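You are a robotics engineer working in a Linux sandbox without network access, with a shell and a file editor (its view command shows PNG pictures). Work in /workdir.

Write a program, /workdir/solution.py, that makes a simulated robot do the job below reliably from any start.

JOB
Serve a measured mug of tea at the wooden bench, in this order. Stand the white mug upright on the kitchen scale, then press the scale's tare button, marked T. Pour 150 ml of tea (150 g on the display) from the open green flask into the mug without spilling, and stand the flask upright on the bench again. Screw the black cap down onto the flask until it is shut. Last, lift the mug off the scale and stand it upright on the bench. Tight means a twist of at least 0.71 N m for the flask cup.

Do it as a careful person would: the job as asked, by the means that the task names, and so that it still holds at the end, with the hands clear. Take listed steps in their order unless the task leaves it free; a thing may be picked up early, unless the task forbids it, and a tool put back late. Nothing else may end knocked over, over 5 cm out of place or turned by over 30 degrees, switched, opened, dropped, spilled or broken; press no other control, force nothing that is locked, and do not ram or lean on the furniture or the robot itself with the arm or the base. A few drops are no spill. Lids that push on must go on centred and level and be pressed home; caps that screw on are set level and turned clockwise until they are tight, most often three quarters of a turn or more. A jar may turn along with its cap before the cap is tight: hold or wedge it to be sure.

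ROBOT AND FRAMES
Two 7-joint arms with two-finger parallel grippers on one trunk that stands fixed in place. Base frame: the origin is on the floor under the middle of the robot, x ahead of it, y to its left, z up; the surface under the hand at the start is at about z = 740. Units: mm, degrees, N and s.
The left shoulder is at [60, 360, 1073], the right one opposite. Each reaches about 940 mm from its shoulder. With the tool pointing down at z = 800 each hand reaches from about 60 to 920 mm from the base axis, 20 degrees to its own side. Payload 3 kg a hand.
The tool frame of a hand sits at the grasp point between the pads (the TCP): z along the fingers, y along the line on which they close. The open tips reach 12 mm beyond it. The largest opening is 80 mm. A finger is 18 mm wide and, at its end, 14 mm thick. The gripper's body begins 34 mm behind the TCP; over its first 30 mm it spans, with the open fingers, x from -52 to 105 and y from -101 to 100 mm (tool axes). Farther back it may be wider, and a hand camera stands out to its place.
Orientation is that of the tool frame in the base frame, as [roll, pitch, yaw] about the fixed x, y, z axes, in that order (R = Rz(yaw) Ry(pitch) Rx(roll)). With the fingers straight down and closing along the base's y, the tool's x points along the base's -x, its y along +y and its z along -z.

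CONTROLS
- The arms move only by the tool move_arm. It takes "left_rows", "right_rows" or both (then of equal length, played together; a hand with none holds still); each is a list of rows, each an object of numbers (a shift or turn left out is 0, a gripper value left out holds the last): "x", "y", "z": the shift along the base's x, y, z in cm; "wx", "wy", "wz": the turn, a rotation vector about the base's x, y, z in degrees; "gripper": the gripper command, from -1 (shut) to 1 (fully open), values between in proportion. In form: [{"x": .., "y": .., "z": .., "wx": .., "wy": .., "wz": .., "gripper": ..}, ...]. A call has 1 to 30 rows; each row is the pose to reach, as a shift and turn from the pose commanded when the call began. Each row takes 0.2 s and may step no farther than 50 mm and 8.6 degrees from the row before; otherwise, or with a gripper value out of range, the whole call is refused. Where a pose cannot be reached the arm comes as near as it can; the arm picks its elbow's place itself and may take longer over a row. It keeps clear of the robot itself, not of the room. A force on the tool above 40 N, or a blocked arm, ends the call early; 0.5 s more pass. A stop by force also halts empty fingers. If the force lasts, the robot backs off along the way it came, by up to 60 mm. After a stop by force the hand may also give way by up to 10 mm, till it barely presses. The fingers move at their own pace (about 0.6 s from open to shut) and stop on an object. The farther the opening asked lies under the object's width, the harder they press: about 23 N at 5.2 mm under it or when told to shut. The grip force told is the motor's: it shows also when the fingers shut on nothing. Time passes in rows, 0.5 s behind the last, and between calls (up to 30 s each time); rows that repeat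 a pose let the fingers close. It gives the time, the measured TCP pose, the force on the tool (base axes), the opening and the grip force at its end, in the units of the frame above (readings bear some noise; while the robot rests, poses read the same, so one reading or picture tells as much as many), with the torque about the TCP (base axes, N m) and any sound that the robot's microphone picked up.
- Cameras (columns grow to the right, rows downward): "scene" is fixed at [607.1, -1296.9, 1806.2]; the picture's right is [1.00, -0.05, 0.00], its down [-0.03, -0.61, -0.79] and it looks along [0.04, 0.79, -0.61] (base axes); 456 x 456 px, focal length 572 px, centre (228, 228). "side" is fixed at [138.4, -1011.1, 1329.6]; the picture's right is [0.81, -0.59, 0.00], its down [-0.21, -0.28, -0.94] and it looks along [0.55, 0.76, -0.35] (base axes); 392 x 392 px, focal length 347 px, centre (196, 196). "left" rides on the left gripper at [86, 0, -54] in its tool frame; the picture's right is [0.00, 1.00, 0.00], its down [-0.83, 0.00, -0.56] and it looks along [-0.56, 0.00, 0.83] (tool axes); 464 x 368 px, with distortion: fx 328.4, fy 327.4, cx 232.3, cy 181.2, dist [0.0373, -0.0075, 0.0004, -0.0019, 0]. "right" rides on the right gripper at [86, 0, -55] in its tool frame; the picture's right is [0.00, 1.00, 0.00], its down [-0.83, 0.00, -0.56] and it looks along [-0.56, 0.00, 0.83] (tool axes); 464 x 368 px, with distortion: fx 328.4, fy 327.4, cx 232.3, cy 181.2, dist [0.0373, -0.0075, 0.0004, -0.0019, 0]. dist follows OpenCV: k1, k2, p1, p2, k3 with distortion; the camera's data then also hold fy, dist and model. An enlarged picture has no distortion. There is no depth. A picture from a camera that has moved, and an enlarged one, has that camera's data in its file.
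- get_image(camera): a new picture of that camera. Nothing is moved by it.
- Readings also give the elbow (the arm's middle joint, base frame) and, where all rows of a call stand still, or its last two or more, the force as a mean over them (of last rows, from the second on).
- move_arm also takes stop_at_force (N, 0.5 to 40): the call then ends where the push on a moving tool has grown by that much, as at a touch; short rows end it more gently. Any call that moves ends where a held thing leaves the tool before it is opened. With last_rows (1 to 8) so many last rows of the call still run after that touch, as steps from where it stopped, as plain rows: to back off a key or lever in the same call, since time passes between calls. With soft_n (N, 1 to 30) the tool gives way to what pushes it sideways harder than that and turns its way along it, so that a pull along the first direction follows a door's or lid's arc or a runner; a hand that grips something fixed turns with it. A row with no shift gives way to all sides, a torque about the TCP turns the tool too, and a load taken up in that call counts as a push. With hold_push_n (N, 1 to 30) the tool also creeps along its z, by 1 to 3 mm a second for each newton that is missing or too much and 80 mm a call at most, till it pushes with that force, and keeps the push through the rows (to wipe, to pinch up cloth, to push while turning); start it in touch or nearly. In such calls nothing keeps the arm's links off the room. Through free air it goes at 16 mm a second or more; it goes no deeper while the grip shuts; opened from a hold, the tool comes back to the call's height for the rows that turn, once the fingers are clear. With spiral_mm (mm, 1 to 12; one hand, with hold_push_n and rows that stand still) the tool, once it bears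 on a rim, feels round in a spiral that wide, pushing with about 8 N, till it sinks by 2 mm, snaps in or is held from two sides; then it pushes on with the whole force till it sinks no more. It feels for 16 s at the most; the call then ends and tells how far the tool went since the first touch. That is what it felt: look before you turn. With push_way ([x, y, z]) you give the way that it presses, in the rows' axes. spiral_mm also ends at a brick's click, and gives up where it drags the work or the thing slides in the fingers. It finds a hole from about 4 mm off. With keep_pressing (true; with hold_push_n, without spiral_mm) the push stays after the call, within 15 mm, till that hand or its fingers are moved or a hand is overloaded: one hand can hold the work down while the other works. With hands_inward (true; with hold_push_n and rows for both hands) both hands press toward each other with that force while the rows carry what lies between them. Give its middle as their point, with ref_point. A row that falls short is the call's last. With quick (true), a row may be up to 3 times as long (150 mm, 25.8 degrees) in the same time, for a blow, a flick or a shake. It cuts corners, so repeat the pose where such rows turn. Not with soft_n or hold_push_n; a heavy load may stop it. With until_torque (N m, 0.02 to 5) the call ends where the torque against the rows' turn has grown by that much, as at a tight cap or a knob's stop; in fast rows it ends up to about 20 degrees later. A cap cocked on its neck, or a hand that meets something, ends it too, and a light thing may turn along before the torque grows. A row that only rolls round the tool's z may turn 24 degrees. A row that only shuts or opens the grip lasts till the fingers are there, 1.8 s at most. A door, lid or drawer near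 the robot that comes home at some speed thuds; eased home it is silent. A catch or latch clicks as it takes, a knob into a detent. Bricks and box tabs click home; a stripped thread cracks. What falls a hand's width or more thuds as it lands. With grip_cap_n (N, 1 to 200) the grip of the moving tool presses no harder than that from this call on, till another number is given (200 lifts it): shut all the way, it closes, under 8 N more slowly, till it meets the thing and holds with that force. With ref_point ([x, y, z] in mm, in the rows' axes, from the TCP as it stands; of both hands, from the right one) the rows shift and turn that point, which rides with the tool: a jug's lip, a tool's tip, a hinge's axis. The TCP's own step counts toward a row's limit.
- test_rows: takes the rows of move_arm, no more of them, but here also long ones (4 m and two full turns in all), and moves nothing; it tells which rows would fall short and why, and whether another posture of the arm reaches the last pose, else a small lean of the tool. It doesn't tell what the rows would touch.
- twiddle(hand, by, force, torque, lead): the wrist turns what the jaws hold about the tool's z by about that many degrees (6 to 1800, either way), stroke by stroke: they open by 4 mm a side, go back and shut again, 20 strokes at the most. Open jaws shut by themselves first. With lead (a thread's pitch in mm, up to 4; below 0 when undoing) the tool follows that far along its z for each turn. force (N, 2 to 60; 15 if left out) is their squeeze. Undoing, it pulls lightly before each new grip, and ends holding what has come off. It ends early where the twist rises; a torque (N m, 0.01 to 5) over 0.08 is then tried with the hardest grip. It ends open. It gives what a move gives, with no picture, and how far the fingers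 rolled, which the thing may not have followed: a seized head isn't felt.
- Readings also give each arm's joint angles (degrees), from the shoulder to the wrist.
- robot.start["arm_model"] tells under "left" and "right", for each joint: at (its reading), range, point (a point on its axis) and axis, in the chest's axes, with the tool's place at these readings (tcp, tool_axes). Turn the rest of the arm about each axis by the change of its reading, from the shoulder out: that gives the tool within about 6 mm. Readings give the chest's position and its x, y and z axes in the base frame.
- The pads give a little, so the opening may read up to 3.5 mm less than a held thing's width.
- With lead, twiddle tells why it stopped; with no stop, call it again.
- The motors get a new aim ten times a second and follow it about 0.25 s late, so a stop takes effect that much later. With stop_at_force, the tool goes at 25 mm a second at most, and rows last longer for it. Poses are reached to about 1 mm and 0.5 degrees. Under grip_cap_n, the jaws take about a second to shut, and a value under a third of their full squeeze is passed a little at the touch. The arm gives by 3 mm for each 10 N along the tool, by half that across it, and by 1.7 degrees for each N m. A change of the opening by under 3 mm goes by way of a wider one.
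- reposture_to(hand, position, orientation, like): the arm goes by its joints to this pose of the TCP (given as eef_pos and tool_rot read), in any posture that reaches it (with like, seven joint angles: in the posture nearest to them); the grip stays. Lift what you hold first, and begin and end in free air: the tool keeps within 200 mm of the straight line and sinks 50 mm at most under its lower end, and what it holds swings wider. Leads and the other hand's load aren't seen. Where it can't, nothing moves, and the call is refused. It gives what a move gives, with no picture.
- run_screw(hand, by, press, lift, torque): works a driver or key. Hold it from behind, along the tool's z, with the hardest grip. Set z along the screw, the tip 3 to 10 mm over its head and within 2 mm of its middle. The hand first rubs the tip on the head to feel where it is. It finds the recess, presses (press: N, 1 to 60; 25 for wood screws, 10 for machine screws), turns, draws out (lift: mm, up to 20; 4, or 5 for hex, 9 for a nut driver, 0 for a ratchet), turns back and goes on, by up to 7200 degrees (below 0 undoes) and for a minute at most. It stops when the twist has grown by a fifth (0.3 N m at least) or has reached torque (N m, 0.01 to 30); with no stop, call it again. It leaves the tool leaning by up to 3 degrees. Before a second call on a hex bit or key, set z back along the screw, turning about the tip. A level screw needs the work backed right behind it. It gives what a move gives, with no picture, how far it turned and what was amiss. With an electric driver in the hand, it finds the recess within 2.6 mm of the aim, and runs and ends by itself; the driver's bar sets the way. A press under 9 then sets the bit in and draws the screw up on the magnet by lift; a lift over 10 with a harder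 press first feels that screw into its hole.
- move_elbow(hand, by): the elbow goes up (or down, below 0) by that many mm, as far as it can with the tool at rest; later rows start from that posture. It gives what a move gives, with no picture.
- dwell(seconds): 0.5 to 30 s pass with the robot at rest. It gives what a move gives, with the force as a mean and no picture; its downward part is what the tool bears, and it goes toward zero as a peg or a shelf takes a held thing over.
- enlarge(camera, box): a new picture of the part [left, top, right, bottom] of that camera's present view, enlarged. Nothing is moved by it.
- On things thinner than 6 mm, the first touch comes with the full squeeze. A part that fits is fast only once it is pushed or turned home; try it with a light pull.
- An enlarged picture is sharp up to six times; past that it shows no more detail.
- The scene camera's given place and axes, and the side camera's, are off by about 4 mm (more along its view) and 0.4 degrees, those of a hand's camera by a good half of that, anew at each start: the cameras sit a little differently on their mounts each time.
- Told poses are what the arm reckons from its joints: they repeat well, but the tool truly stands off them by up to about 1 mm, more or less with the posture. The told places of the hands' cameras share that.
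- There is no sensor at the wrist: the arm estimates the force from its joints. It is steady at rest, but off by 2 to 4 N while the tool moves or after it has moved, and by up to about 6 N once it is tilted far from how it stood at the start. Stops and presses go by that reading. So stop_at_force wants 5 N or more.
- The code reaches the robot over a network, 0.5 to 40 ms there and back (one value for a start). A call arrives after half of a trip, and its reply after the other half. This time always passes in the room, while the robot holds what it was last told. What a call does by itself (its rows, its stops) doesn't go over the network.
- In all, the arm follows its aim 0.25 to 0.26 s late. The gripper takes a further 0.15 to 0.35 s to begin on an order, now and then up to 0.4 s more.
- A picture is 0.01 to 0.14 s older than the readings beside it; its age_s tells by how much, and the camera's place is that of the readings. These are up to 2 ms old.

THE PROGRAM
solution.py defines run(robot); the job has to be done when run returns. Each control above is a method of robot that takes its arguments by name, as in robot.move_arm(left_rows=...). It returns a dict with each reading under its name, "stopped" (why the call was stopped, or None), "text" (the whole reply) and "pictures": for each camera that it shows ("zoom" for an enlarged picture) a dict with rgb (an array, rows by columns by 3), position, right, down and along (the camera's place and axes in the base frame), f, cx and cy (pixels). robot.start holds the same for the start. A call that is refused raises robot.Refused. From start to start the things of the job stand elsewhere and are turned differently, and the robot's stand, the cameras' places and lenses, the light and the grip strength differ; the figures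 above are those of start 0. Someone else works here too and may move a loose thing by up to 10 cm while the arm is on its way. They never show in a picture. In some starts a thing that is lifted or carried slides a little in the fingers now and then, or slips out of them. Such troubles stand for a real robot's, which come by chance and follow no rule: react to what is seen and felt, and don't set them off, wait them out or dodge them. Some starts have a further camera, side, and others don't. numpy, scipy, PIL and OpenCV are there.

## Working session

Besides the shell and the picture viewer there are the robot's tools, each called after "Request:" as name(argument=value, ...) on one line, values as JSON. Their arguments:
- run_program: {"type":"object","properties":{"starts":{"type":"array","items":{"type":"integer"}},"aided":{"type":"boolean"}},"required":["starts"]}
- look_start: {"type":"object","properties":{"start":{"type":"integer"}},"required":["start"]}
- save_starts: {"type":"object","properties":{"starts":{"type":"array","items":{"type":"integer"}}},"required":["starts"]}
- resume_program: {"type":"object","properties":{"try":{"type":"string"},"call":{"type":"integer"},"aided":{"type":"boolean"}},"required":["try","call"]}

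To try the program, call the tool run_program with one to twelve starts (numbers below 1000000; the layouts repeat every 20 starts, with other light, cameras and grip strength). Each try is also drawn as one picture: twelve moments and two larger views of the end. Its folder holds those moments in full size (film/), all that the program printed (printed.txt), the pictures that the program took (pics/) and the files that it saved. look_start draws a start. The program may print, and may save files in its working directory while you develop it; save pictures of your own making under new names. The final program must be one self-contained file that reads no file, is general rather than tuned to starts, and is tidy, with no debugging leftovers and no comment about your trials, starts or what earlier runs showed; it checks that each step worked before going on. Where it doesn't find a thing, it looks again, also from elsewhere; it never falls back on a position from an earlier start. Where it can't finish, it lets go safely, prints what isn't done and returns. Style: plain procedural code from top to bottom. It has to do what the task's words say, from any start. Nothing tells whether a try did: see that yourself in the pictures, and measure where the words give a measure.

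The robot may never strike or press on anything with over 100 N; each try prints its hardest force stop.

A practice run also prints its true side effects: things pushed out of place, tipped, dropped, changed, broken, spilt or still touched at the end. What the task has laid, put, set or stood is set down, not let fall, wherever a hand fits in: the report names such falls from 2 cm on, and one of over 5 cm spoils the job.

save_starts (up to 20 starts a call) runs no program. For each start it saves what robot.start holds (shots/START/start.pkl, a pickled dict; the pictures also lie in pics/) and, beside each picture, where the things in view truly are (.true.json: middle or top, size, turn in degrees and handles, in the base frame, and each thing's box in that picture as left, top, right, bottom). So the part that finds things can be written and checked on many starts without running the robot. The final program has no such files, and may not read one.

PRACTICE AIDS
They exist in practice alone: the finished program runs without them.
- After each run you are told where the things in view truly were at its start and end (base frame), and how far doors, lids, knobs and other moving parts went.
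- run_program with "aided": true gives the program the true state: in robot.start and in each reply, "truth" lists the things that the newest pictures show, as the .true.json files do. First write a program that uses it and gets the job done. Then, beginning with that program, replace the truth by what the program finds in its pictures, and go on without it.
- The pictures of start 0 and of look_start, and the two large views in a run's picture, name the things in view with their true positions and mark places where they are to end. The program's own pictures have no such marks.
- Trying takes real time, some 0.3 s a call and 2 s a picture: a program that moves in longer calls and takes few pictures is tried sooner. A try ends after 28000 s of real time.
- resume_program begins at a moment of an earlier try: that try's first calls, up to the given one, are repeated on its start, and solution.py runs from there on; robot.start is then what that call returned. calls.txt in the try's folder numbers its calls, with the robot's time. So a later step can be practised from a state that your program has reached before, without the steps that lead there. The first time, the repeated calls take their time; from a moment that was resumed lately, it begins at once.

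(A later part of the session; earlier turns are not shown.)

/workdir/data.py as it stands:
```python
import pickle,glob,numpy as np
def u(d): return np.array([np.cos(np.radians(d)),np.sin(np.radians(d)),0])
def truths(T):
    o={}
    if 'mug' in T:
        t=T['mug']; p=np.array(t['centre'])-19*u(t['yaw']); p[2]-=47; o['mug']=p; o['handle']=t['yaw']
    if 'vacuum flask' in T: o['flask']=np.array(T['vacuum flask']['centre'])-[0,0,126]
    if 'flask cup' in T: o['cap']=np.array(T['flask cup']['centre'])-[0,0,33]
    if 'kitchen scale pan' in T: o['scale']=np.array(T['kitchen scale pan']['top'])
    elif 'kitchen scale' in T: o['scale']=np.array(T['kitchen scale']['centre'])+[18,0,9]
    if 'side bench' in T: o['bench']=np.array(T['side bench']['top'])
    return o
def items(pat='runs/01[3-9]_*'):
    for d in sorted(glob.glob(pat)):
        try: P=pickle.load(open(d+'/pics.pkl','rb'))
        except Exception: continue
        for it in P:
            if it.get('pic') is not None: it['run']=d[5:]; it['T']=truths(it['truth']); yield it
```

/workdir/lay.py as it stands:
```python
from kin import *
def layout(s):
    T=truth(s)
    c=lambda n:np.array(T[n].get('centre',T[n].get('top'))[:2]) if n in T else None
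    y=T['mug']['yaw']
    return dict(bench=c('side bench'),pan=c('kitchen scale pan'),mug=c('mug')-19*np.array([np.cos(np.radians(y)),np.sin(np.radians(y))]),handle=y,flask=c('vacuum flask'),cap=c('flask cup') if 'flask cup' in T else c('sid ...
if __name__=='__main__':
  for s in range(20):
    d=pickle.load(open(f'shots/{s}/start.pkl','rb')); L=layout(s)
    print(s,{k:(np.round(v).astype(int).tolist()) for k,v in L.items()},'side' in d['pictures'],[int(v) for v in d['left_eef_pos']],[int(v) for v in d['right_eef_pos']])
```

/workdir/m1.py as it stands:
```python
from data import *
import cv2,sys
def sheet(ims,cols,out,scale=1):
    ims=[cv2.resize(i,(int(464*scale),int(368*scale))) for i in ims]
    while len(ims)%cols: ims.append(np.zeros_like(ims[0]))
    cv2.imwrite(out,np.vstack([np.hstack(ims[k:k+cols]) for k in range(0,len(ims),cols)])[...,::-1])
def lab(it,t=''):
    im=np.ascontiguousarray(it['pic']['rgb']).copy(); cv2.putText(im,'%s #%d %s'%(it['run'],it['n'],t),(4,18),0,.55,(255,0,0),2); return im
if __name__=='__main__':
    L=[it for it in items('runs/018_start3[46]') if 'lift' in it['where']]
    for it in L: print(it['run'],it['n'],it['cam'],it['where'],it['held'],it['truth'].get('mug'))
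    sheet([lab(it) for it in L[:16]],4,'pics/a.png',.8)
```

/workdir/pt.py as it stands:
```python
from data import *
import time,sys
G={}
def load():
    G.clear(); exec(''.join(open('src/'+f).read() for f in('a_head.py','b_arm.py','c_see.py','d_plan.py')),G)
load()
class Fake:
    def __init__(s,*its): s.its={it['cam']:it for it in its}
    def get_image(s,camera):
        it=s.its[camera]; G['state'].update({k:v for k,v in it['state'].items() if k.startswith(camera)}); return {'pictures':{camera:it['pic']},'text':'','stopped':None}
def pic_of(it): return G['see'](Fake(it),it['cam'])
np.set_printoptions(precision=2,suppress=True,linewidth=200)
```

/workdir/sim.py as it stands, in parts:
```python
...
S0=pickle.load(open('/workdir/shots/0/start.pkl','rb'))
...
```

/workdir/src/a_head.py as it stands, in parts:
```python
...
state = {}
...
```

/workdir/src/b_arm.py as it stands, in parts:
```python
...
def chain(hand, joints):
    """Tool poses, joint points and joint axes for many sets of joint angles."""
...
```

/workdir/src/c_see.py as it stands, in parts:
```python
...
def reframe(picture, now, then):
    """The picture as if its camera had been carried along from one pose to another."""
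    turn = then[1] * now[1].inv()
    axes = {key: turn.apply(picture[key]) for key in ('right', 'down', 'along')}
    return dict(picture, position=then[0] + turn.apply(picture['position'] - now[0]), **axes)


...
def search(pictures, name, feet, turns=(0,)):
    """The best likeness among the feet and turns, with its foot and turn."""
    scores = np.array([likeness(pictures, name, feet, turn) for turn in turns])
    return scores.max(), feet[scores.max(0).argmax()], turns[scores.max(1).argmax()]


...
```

View /workdir/pics/a.png

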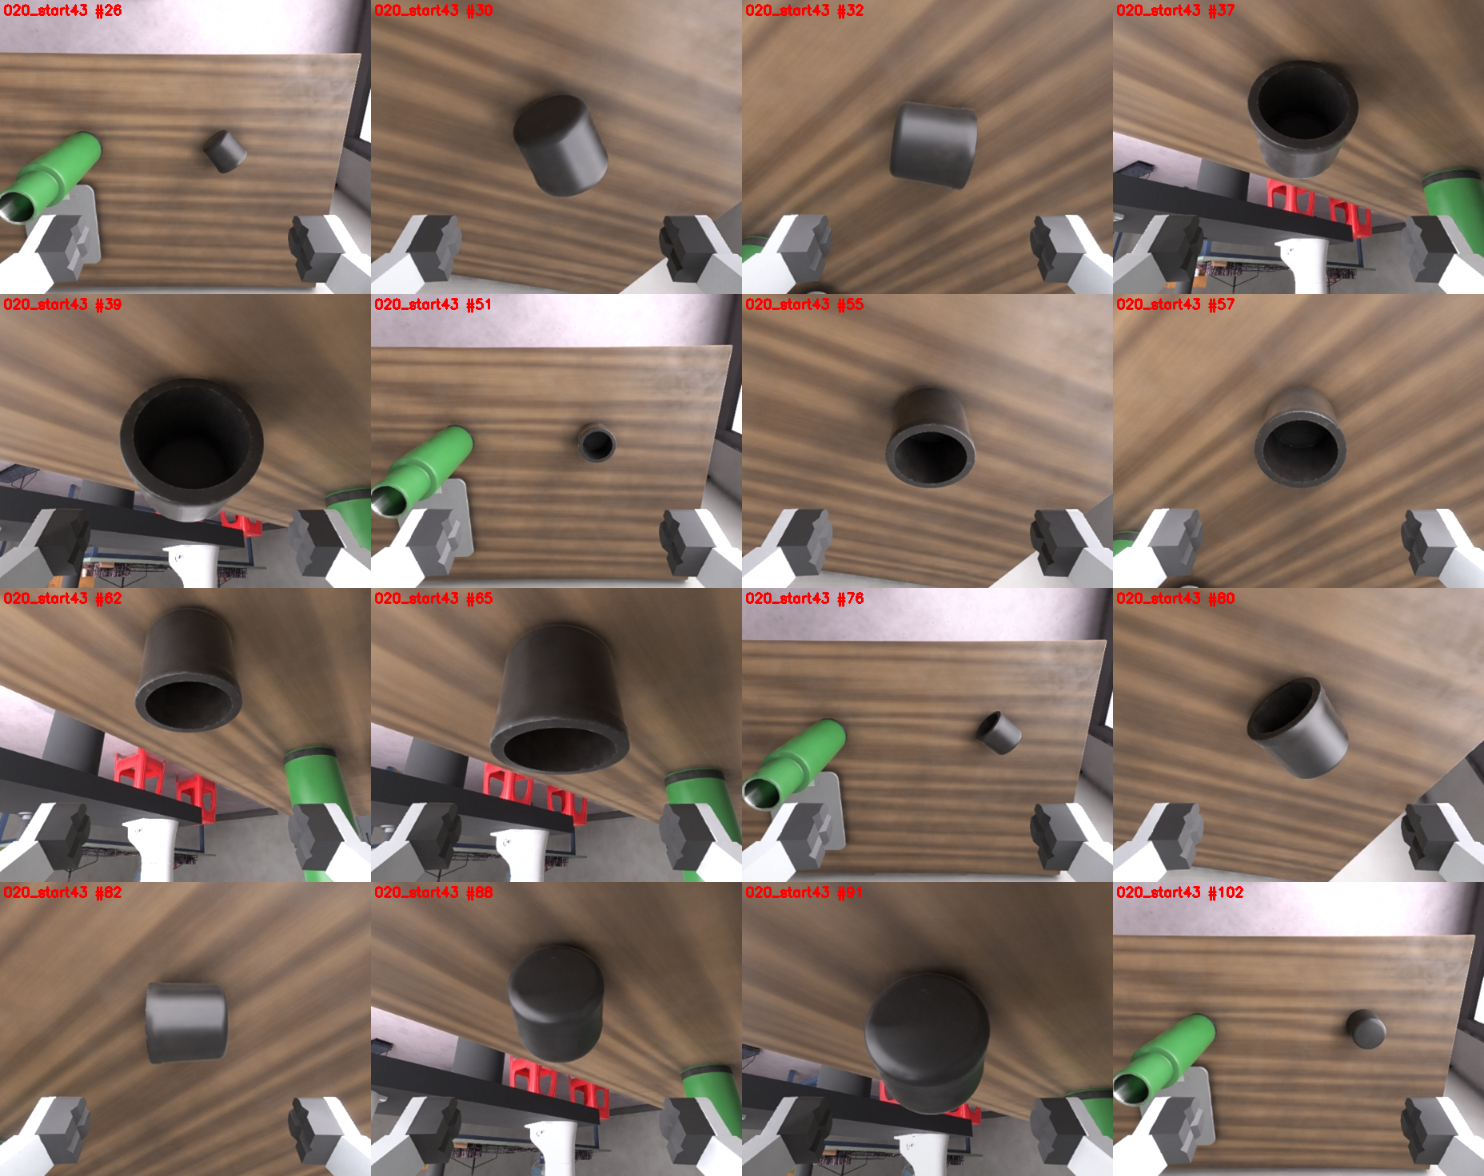

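```bash
cd /workdir && cat > t18.py <<'E'
from sim import *
import re,glob
state.update(S0)
print(state['arm_model']['left']['range'])
for f in sorted(glob.glob('runs/020*/log.txt')):
    print(f)
    for l in open(f):
        if 'turn_cap/set_down l' in l or 'take/grip' in l or 'PRINT plan' in l or 'let_go l' in l:
            m=re.search(r'q=(\S+)',l)
            if not m: print(l[:90].strip()); continue
            q=np.array(m.group(1).split(','),float); p=chain('left',q[None])[2][0]
            print('  ',l[:40],q,'elbow',p[3].round(),'wrist',p[4].round(),re.findall(r'hardest[^]]*',l))
E
python t18.py | cut -c1-220
```

```text
[[-164.0, 164.0], [-99.0, 99.0], [-164.0, 164.0], [6.0, 174.0], [-164.0, 164.0], [-33.0, 179.0], [-209.0, 119.0]]
runs/020_start36/log.txt
PRINT plan -120.8953485545165 [560. 340. 740.] -132.29106776805904 False
   16 29s turn_cap/take/grip l p=574,355,80 [   0.   30.   -6.  120.   32.   53. -151.] elbow [ 289.  369. 1306.] wrist [ 551.  408. 1016.] []
   21 38s turn_cap/set_down l p=542,321,785 [ 95.  77. -61. 146.  -7.  -4. -67.] elbow [ 104.   38. 1105.] wrist [371. 250. 910.] []
   22 39s turn_cap/set_down l p=542,321,785 [ 95.  77. -61. 146.  -8.  -4. -67.] elbow [ 104.   38. 1105.] wrist [371. 250. 910.] []
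   24 42s turn_cap/set_down/let_go l p=495, [110.  69. -65. 153.  -8.   6. -68.] elbow [  25.   46. 1154.] wrist [320. 201. 947.] []
PRINT plan -132.29105957813036 [560. 340. 740.] -132.30205080164836 True
   43 72s turn_cap/take/grip l p=571,363,78 [ 127.  -48. -132.  117.  -21.   53. -126.] elbow [ 272.  540. 1244.] wrist [555. 446. 987.] []
   48 81s turn_cap/set_down l p=556,336,798 [ 144.  -42. -129.  140. -120.   83.  -27.] elbow [ 300.  455. 1273.] wrist [428. 251. 964.] []
   50 84s turn_cap/set_down/let_go l p=508, [ 144.  -36. -119.  146. -110.   87.  -25.] elbow [ 279.  430. 1305.] wrist [ 385.  201. 1004.] []
PRINT plan -92.27083437424706 [560. 340. 740.] -132.26629893348507 False
   68 114s turn_cap/take/grip l p=559,344,8 [  97.  -76. -110.  129.  -63.   49.  -64.] elbow [ 175.  662. 1122.] wrist [484. 479. 963.] []
   73 123s turn_cap/set_down l p=543,321,78 [ 141.  -49. -126.  141. -124.   91.  -27.] elbow [ 312.  478. 1244.] wrist [415. 243. 947.] []
   75 126s turn_cap/set_down/let_go l p=496 [ 143.  -46. -116.  146. -113.   96.  -24.] elbow [ 306.  453. 1267.] wrist [372. 184. 988.] []
PRINT plan -132.26627751094918 [560. 340. 740.] -132.3139536648174 True
   94 157s turn_cap/take/grip l p=582,354,7 [ 108.  -83. -106.  111.  -61.   76. -102.] elbow [ 233.  637. 1089.] wrist [573. 476. 976.] []
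   98 162s clear_hands/let_go l p=596,373,8 [ 104.  -73.  -96.  115.  -58.   80. -100.] elbow [ 213.  636. 1157.] wrist [ 565.  474. 1093.] []
runs/020_start41/log.txt
PRINT plan -5.3387164588784195 [680. 340. 740.] -131.86577265203667 False
   15 25s turn_cap/take/grip l p=669,303,80 [  7.  35.  -2. 129.  -3. -12.   4.] elbow [ 307.  333. 1285.] wrist [492. 322. 939.] []
   20 35s clear_hands/let_go l p=661,308,90 [-18.  22.  25. 119. -37.  40. -80.] elbow [ 249.  385. 1338.] wrist [ 558.  318. 1105.] []
runs/020_start43/log.txt
PRINT plan -9.995596414310695 [680. 280. 740.] -137.35120665383232 False
   15 26s turn_cap/take/grip l p=664,253,80 [ 10.  35.   0. 128.  -2. -11.   2.] elbow [ 305.  317. 1285.] wrist [493. 284. 942.] []
   20 37s turn_cap/set_down l p=661,262,785 [  18.   39.    1.  117. -104.   54.  -27.] elbow [ 309.  277. 1267.] wrist [528. 200. 950.] []
   21 38s turn_cap/set_down l p=661,262,785 [  18.   39.    1.  117. -104.   54.  -27.] elbow [ 309.  277. 1267.] wrist [528. 200. 950.] []
   23 41s turn_cap/set_down/let_go l p=610, [ 22.  31.   5. 125. -96.  58. -29.] elbow [ 273.  266. 1302.] wrist [475. 150. 985.] []
PRINT plan -137.3511741579834 [680. 280. 740.] -137.36499369538424 True
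   41 73s turn_cap/take/grip l p=700,294,78 [  -1.   51.    2.   83.   19.   68. -147.] elbow [ 357.  362. 1208.] wrist [ 691.  355. 1001.] []
   46 82s turn_cap/set_down l p=676,276,798 [ 80.  78. -64. 123. -14.   1. -72.] elbow [ 188.   61. 1104.] wrist [495. 220. 917.] []
   48 85s turn_cap/set_down/let_go l p=624, [ 92.  71. -67. 132. -15.   7. -72.] elbow [ 125.   48. 1146.] wrist [443. 179. 956.] []
PRINT plan -127.46544192930617 [680. 340. 740.] -131.85714119559645 False
   67 118s turn_cap/take/grip l p=682,281,8 [ 143.  -58. -133.   94.  -19.   61. -116.] elbow [ 334.  491. 1193.] wrist [655. 377. 997.] []
   72 127s turn_cap/set_down l p=663,320,78 [ 146.  -57. -129.  120. -126.   85.  -38.] elbow [ 339.  471. 1202.] wrist [524. 245. 939.] []
   74 130s turn_cap/set_down/let_go l p=616 [ 147.  -52. -122.  128. -119.   91.  -36.] elbow [ 329.  452. 1233.] wrist [476. 190. 980.] []
PRINT plan -131.85715410359447 [680. 340. 740.] -131.8666750978211 True
   93 161s turn_cap/take/grip l p=693,361,7 [ 127.  -85. -108.   83.  -54.   82. -111.] elbow [ 313.  566. 1075.] wrist [678. 464. 972.] []
   98 170s turn_cap/set_down l p=676,336,79 [ 143.  -55. -128.  120. -126.   83.  -41.] elbow [ 329.  482. 1213.] wrist [533. 266. 955.] []
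   100 173s turn_cap/set_down/let_go l p=62 [ 144.  -51. -121.  127. -118.   89.  -39.] elbow [ 322.  463. 1239.] wrist [491. 208. 992.] []
runs/020_start47/log.txt
PRINT plan -90.82558920847526 [620. 460. 740.] -119.88701247292586 False
   15 27s turn_cap/take/grip l p=622,356,80 [  -7.   31.    2.  119.   42.   42. -131.] elbow [ 292.  386. 1302.] wrist [ 555.  405. 1010.] []
   20 36s turn_cap/set_down l p=607,437,783 [ 73.  78. -63. 135. -11.  -1. -68.] elbow [ 223.   79. 1102.] wrist [452. 334. 911.] []
   21 37s turn_cap/set_down l p=607,437,783 [ 73.  78. -63. 135. -11.  -1. -68.] elbow [ 223.   79. 1102.] wrist [452. 334. 911.] []
   23 40s turn_cap/set_down/let_go l p=571, [ 86.  70. -66. 142. -12.   6. -68.] elbow [ 156.   58. 1150.] wrist [418. 271. 948.] []
PRINT plan -119.88699344022405 [620. 460. 740.] -119.87993437098298 True
   41 72s turn_cap/take/grip l p=639,477,78 [  20.   55.  -44.   95.   55.   78. -168.] elbow [ 355.  314. 1206.] wrist [ 636.  499. 1004.] []
   46 81s turn_cap/set_down l p=620,454,799 [  76.   89.  -58.  128.   62.    4. -129.] elbow [ 204.   70. 1035.] wrist [454. 305. 845.] ['hardest press of base, trunk or arm so far: 40 N']
   48 84s turn_cap/set_down/let_go l p=584, [  91.   86.  -62.  137.   55.   11. -121.] elbow [ 127.   41. 1057.] wrist [415. 249. 890.] ['hardest press of base, trunk or arm so far: 40 N']
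```

```bash
cd /workdir; cat > t19.py <<'E'
from pt import *
from m1 import sheet,lab
import cv2
G['SHAPE']['cup']=((34,5),(37.3,65)); G['BORE']['cup']=29
exec('''
def end_on(picture, foot, end):
    """The picture turned so that a cap at the foot seems to stand at the origin, with the given end on top."""
    turn = Rotation.align_vectors([UP], [end])[0]
    middle = foot + (33 if end[2] else 36) * UP
    return reframe(picture, (middle, Rotation.identity()), (33 * UP, turn)), turn

def lay_of_cap(pictures, foot, offsets, ends):
    best = [(0, foot, -UP)]
    for end in ends:
        views = [end_on(picture, foot, end) for picture in pictures]
        turn = views[0][1]
        for shape, opening in (('cap', -end), ('cup', end)):
            score, place, _ = search([v for v, _ in views], shape, turn.apply(offsets))
            best.append((score, foot + turn.inv().apply(place), opening, shape))
    return sorted(best, key=lambda b: -b[0])
''',G)
def get(it):
    G['mounts'].update(it['shift']); p=pic_of(it); p['colour']['cup']=p['colour']['cap']; return p
def cases():
    L=list(items('runs/020*'))+[it for it in items('runs/016_start4[17]') if it['n']>125]+[it for it in items('runs/015_start41') if it['n']>203 and not it['held']]+[it for it in items('runs/019*') if 'take_cap' in it['where'] and not it['held'] or 'close_flask/survey' in it['where']]
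    return [it for it in L if it['cam']=='left' and 'flask cup' in it['truth'] and it['truth']['flask cup']['centre'][2]<780]
def truth(it):
    t=it['truth']['flask cup']; return np.r_[t['centre'][:2],740.],t['tilt'],t['yaw']+90
def desc(b): return '%s %.2f %s'%(b[3],b[0],'U' if b[2][2]>.5 else 'D' if b[2][2]<-.5 else '%d'%G['bearing'](b[2]))
if __name__=='__main__':
    UP=G['UP']; ims=[]
    for it in cases():
        p=get(it); foot,tilt,ax=truth(it); d=np.linalg.norm(p['position']-foot); t0=time.time()
        off=G['grid'](*[range(-12,13,2)]*2,[0])
        B=G['lay_of_cap']([p],foot+[1,1,0],off,[UP]+list(G['toward'](np.arange(0,360,10.))))
        b=B[0]; kind=lambda b:round(b[2][2]); tk={0:-1,1:0,2:1}[round(tilt/90)]
        other=next(x for x in B if kind(x)!=kind(b)); up=next(x for x in B if kind(x)==-1)
        ok=kind(b)==tk and (tk or abs((G['bearing'](b[2])-ax+90)%180-90)<16)
        print(it['run'],it['n'],'d=%d'%d,'true',tilt,int(ax)%180,'|',desc(b),(b[1]-foot)[:2],'|',desc(other),'| up %.2f'%up[0],'' if ok else '<<<','%.1f'%(time.time()-t0))
E
python t19.py > o.txt; grep -c . o.txt; grep -v "true 0 " o.txt | cut -c1-120; echo; grep "true 0 " o.txt | sed 's/.*d=/d=/' | cut -c1-100 | awk 'NR%3==0 || /<<</'
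```

```text
40
020_start36 31 d=275 true 90 49 | cap 0.63 49 [1. 1.] | cap 0.29 D | up 0.29  0.7
020_start36 33 d=276 true 90 49 | cap 0.53 49 [ 1. -1.] | cap 0.42 D | up 0.42  0.7
020_start36 39 d=234 true 90 49 | cup 0.68 50 [-1. -1.] | cap 0.38 D | up 0.38  0.3
020_start36 41 d=190 true 90 49 | cup 0.61 50 [-7. -9.] | cap 0.35 D | up 0.35  0.3
020_start36 57 d=275 true 180 99 | cup 0.74 U [ 1. -1.] | cap 0.64 D | up 0.64  0.3
020_start36 59 d=277 true 180 99 | cup 0.71 U [ 1. -1.] | cap 0.58 D | up 0.58  0.3
020_start36 64 d=233 true 180 99 | cup 0.69 U [ 1. -1.] | cap 0.58 D | up 0.58  0.3
020_start36 66 d=185 true 180 99 | cup 0.65 U [ 1. -3.] | cap 0.50 D | up 0.50  0.3
020_start36 82 d=274 true 90 45 | cap 0.57 49 [-3. -3.] | cap 0.42 D | up 0.42  0.4
020_start36 84 d=277 true 90 45 | cap 0.46 40 [-3. -3.] | cap 0.38 D | up 0.38  0.8
020_start36 90 d=235 true 90 45 | cap 0.60 -140 [-1. -1.] | cap 0.45 D | up 0.45  0.4
020_start36 92 d=189 true 90 45 | cap 0.59 -140 [-3. -1.] | cap 0.32 D | up 0.32  0.7
020_start43 30 d=271 true 90 40 | cap 0.61 40 [1. 1.] | cap 0.31 D | up 0.31  0.7
020_start43 32 d=273 true 90 40 | cap 0.62 40 [1. 1.] | cap 0.40 D | up 0.40  0.3
020_start43 37 d=230 true 90 40 | cup 0.69 40 [ 1. -1.] | cap 0.40 D | up 0.40  0.5
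020_start43 39 d=186 true 90 40 | cup 0.59 40 [-7. -9.] | cap 0.33 D | up 0.33  0.7
020_start43 55 d=270 true 180 43 | cup 0.75 U [1. 1.] | cap 0.64 D | up 0.64  0.5
020_start43 57 d=272 true 180 43 | cup 0.74 U [1. 1.] | cap 0.63 D | up 0.63  0.3
020_start43 62 d=231 true 180 43 | cup 0.70 U [1. 1.] | cap 0.58 D | up 0.58  0.3
020_start43 65 d=182 true 180 43 | cup 0.68 U [-1. -1.] | cap 0.51 D | up 0.51  0.3
020_start43 80 d=270 true 90 52 | cup 0.61 -130 [1. 1.] | cap 0.37 D | up 0.37  0.3
020_start43 82 d=272 true 90 52 | cap 0.48 -130 [1. 1.] | cap 0.38 D | up 0.38  0.3
020_start43 88 d=231 true 90 52 | cap 0.64 -130 [-1. -1.] | cap 0.40 D | up 0.40  0.3
020_start43 91 d=185 true 90 52 | cap 0.64 -130 [-1. -1.] | cap 0.31 D | up 0.31  0.3
020_start47 29 d=270 true 90 59 | cap 0.58 59 [1. 1.] | cap 0.28 D | up 0.28  0.8
020_start47 31 d=271 true 90 59 | cup 0.55 59 [ 3. -1.] | cap 0.44 D | up 0.44  0.4
020_start47 36 d=230 true 90 59 | cup 0.65 59 [-1. -3.] | cap 0.36 D | up 0.36  0.5
020_start47 39 d=184 true 90 59 | cup 0.57 59 [ -5. -11.] | cap 0.37 D | up 0.37  0.7
020_start47 55 d=269 true 180 162 | cup 0.73 U [1. 1.] | cap 0.61 D | up 0.61  0.6
020_start47 57 d=272 true 180 162 | cup 0.72 U [ 1. -1.] | cap 0.62 D | up 0.62  0.3

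d=224 true 0 0 | cap 0.64 D [-1.  1.] | cup 0.41 100 | up 0.64  0.7
d=184 true 0 0 | cap 0.54 D [ 7. -1.] | cup 0.37 U | up 0.54  0.3
d=229 true 0 0 | cap 0.65 D [1. 1.] | cup 0.44 170 | up 0.65  0.5Traceback (most recent call last):
  File "/workdir/t19.py", line 39, in <module>
    print(it['run'],it['n'],'d=%d'%d,'true',tilt,int(ax)%180,'|',desc(b),(b[1]-foot)[:2],'|',desc(other),'| up %.2f'%up[0],'' if ok else '<<<','%.1f'%(time.time()-t0))
                                                                 ~~~~^^^
  File "/workdir/t19.py", line 29, in desc
    def desc(b): return '%s %.2f %s'%(b[3],b[0],'U' if b[2][2]>.5 else 'D' if b[2][2]<-.5 else '%d'%G['bearing'](b[2]))
                                      ~^^^
IndexError: tuple index out of range
```

```bash
cd /workdir && sed -i 's/best = \[(0, foot, -UP)\]/best = [(0, foot, -UP, "none")]/' t19.py && cat > t20.py <<'E'
from t19 import *
L=cases(); print([(it['run'][-2:],it['n']) for it in L]); ims=[]; UP=G['UP']
for it in L:
    if (it['run'],it['n']) in (('020_start43',37),('020_start43',39),('020_start43',91),('020_start43',65)):
        p=get(it); foot,tilt,ax=truth(it)
        b=G['lay_of_cap']([p],foot,G['grid'](*[range(-12,13,2)]*2,[0]),[UP]+list(G['toward'](np.arange(0,360,10.))))[0]
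        end=b[2] if b[3]=='cup' else -b[2]; im=lab(it)
        for f,c in ((foot,(255,255,0)),(b[1],(0,255,255))):
            v,_=G['end_on'](p,f,end); a,bb=G['contour'](v,b[3],np.zeros((1,3)),0,48)
            for x,y in zip(G['project'](v,a[0]),G['project'](v,bb[0])): cv2.line(im,tuple(map(int,x)),tuple(map(int,y)),c,1)
        ims.append(im)
sheet(ims,2,'pics/a.png',1.3)
for it in items('runs/020_start43'):
    if it['n'] in (26,27): print(it['cam'],list(it['truth']))
E
python t20.py
```

```text
[('36', 12), ('36', 14), ('36', 31), ('36', 33), ('36', 39), ('36', 41), ('36', 57), ('36', 59), ('36', 64), ('36', 66), ('36', 82), ('36', 84), ('36', 90), ('36', 92), ('41', 11), ('41', 13), ('43', 11), ('43', 13), ('43', 30), ('43', 32), ('43', 37), ('43', 39), ('43', 55), ('43', 57), ('43', 62), ('43', 65), ('43', 80), ('43', 82), ('43', 88), ('43', 91), ('43', 106), ('43', 108), ('47', 10), ('47', 13), ('47', 29), ('47', 31), ('47', 36), ('47', 39), ('47', 55), ('47', 57), ('41', 231), ('41', 234), ('41', 237), ('41', 280), ('41', 283), ('41', 285), ('31', 205), ('31', 207), ('36', 207), ('36', 210), ('40', 206), ('40', 209), ('41', 221), ('41', 223), ('43', 202), ('43', 204), ('47', 204), ('47', 207)]
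left ['mug', 'kitchen scale pan', 'kitchen scale tare button', 'vacuum flask', 'side bench']
right ['mug', 'kitchen scale pan', 'kitchen scale tare button', 'vacuum flask', 'side bench']
```

View /workdir/pics/a.png

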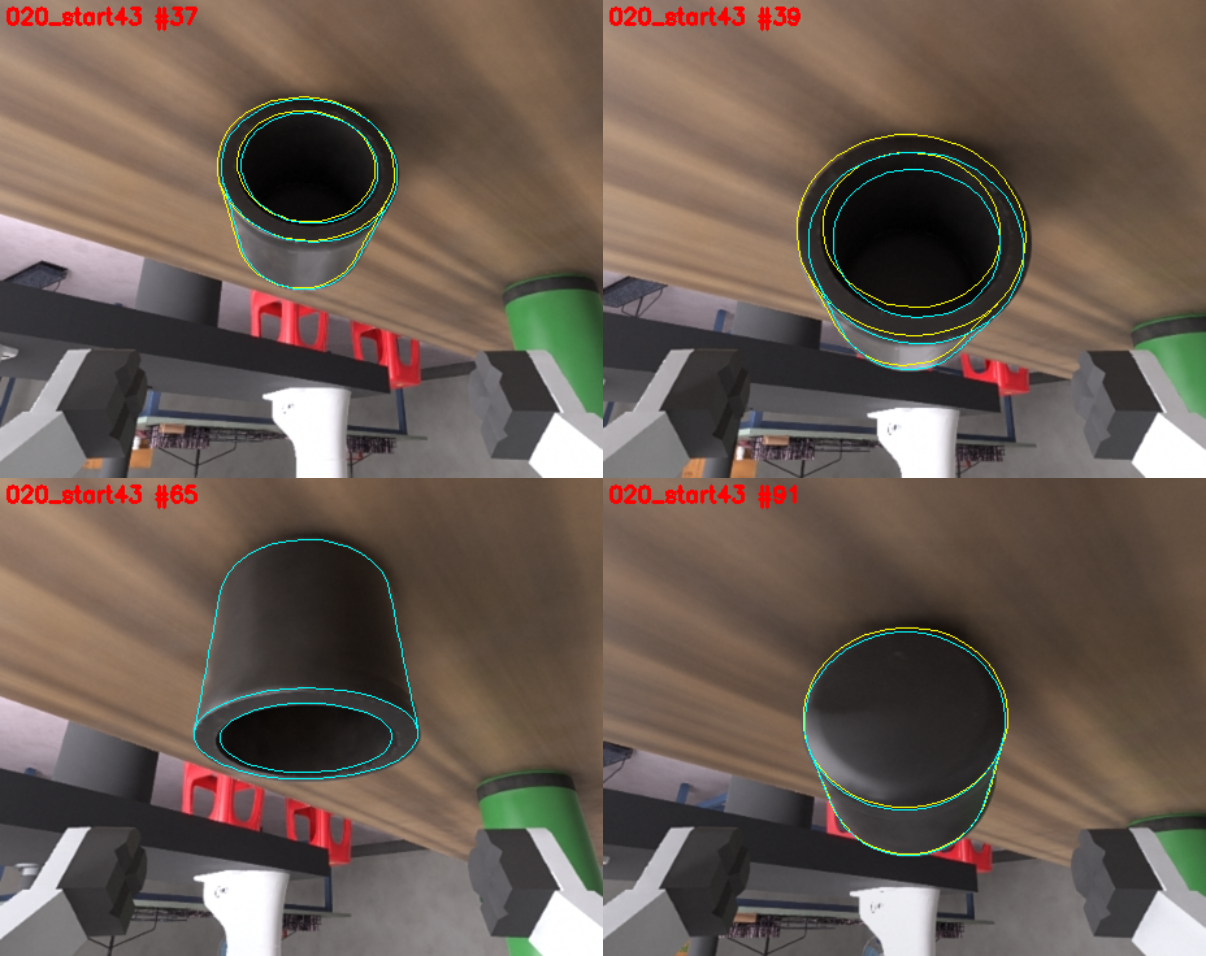

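```bash
cd /workdir && grep "^0\(15\|16\)" o.txt | cut -c1-120; cat > t21.py <<'E'
from t19 import *
UP=G['UP']
for pat,lo in (('runs/020_start36',20),('runs/020_start43',20),('runs/020_start47',20),('runs/016_start41',129),('runs/016_start47',132),('runs/015_start41',203)):
    A=[it for it in items(pat)]
    for k,it in enumerate(A):
        if it['n']>lo and it['cam']=='left' and it['state']['left_eef_pos'][2]>1200 and k+1<len(A) and A[k+1]['cam']=='right':
            ps=[get(it),get(A[k+1])]; G['world'].update(it['world'])
            tr=[x for x in A[k:] if 'flask cup' in x['truth']]
            W=G['world']; G['hide_round'](ps,W['flask'],265); G['hide_round'](ps,W['mug'],95)
            low,high=W['bench']; feet=G['grid'](range(low[0]-30,high[0],6),range(low[1],high[1],6),[740])
            sc=G['likeness'](ps,'cap',feet,0); f=feet[sc.argmax()]; s2=sc[G['apart'](feet,f)>70].max()
            B=G['lay_of_cap'](ps,f,G['grid'](*[range(-21,22,3)]*2,[0]),[UP]+list(G['toward'](np.arange(0,360,15.))))
            print(it['run'],it['n'],'up %.2f (else %.2f)'%(sc.max(),s2),f,desc(B[0]),B[0][1],'| true',truth(tr[0]) if tr else None)
E
python t21.py; python t19.py | grep "^01[569]" | cut -c1-120
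```

```text
020_start36 27 up 0.39 (else 0.28) [554. 352. 740.] cap 0.46 44 [554. 349. 740.] | true (array([555., 345., 740.]), 90, 229.0)
020_start36 53 up 0.70 (else 0.29) [560. 346. 740.] cup 0.76 U [560. 340. 740.] | true (array([559., 340., 740.]), 180, -81.0)
020_start36 78 up 0.42 (else 0.29) [566. 340. 740.] cup 0.52 -135 [563. 337. 740.] | true (array([565., 336., 740.]), 90, 225.0)
020_start36 101 up 0.38 (else 0.28) [542. 346. 740.] cup 0.50 -135 [539. 343. 740.] | true None
020_start43 26 up 0.45 (else 0.24) [685. 283. 740.] cap 0.55 44 [682. 283. 740.] | true (array([683., 278., 740.]), 90, 40.0)
020_start43 51 up 0.69 (else 0.25) [679. 283. 740.] cup 0.74 U [679. 283. 740.] | true (array([679., 279., 740.]), 180, 43.0)
020_start43 76 up 0.42 (else 0.25) [673. 349. 740.] cap 0.56 44 [673. 346. 740.] | true (array([677., 344., 740.]), 90, 52.0)
020_start43 102 up 0.60 (else 0.25) [679. 343. 740.] cap 0.60 D [679. 343. 740.] | true (array([679., 339., 740.]), 0, 48.0)
020_start47 26 up 0.43 (else 0.25) [628. 466. 740.] cap 0.52 59 [625. 460. 740.] | true (array([627., 457., 740.]), 90, 59.0)
020_start47 52 up 0.67 (else 0.26) [628. 466. 740.] cup 0.72 U [625. 460. 740.] | true (array([623., 458., 740.]), 180, -18.0)
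020_start47 61 up 0.69 (else 0.23) [628. 466. 740.] cup 0.73 U [625. 460. 740.] | true None
016_start41 134 up 0.52 (else 0.29) [684. 243. 740.] cup 0.60 119 [690. 243. 740.] | true None
016_start41 138 up 0.48 (else 0.46) [930. -99. 740.] cup 0.58 -90 [909. -99. 740.] | true None
016_start47 137 up 0.50 (else 0.29) [640. 268. 740.] cap 0.71 89 [643. 265. 740.] | true None
015_start41 211 up 0.69 (else 0.28) [691. 519. 740.] cup 0.72 U [694. 516. 740.] | true (array([691., 516., 740.]), 180, -16.0)
015_start41 215 up 0.68 (else 0.40) [697. 519. 740.] cup 0.74 U [691. 516. 740.] | true (array([691., 516., 740.]), 180, -16.0)
015_start41 219 up 0.68 (else 0.28) [691. 519. 740.] cup 0.72 U [694. 516. 740.] | true (array([691., 516., 740.]), 180, -16.0)
015_start41 264 up 0.65 (else 0.28) [733. 405. 740.] cup 0.73 U [733. 405. 740.] | true (array([732., 404., 740.]), 180, -34.0)
015_start41 266 up 0.65 (else 0.30) [733. 405. 740.] cup 0.73 U [733. 405. 740.] | true (array([732., 404., 740.]), 180, -34.0)
015_start41 231 d=564 true 180 164 | none 0.00 D [1. 1.] | cup 0.00 U | up 0.00 <<< 0.6
015_start41 234 d=207 true 180 164 | cup 0.61 U [-1. -1.] | cap 0.55 D | up 0.55  0.6
015_start41 237 d=162 true 180 164 | cup 0.52 U [-1.  1.] | cap 0.46 D | up 0.46  0.7
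015_start41 280 d=509 true 180 146 | none 0.00 D [1. 1.] | cup 0.00 U | up 0.00 <<< 0.3
015_start41 283 d=206 true 180 146 | cup 0.64 U [-1. -1.] | cap 0.52 D | up 0.52  0.5
015_start41 285 d=162 true 180 146 | cup 0.54 U [-1. -1.] | cap 0.48 D | up 0.48  0.5
019_start31 205 d=209 true 0 0 | cap 0.68 D [-1.  1.] | cap 0.39 10 | up 0.68  0.3
019_start31 207 d=167 true 0 0 | cap 0.60 D [ 1. -1.] | cup 0.34 U | up 0.60  0.6
019_start36 207 d=213 true 0 0 | cap 0.68 D [-1.  1.] | cap 0.38 30 | up 0.68  0.6
019_start36 210 d=174 true 0 0 | cap 0.64 D [1. 1.] | cap 0.35 19 | up 0.64  0.6
019_start40 206 d=209 true 0 0 | cap 0.64 D [-1. -1.] | cap 0.39 -9 | up 0.64  0.5
019_start40 209 d=167 true 0 0 | cap 0.59 D [ 1. -1.] | cap 0.32 -160 | up 0.59  0.6
019_start41 221 d=208 true 0 0 | cap 0.70 D [-1.  1.] | cap 0.38 10 | up 0.70  0.5
019_start41 223 d=166 true 0 0 | cap 0.65 D [-1.  1.] | cup 0.34 110 | up 0.65  0.7
019_start43 202 d=212 true 0 0 | cap 0.72 D [1. 1.] | cap 0.41 0 | up 0.72  0.5
019_start43 204 d=169 true 0 0 | cap 0.67 D [1. 1.] | cup 0.35 U | up 0.67  0.6
019_start47 204 d=209 true 0 0 | cap 0.68 D [-1.  1.] | cap 0.38 30 | up 0.68  0.4
019_start47 207 d=169 true 0 0 | cap 0.62 D [1. 1.] | cup 0.33 U | up 0.62  0.3
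```

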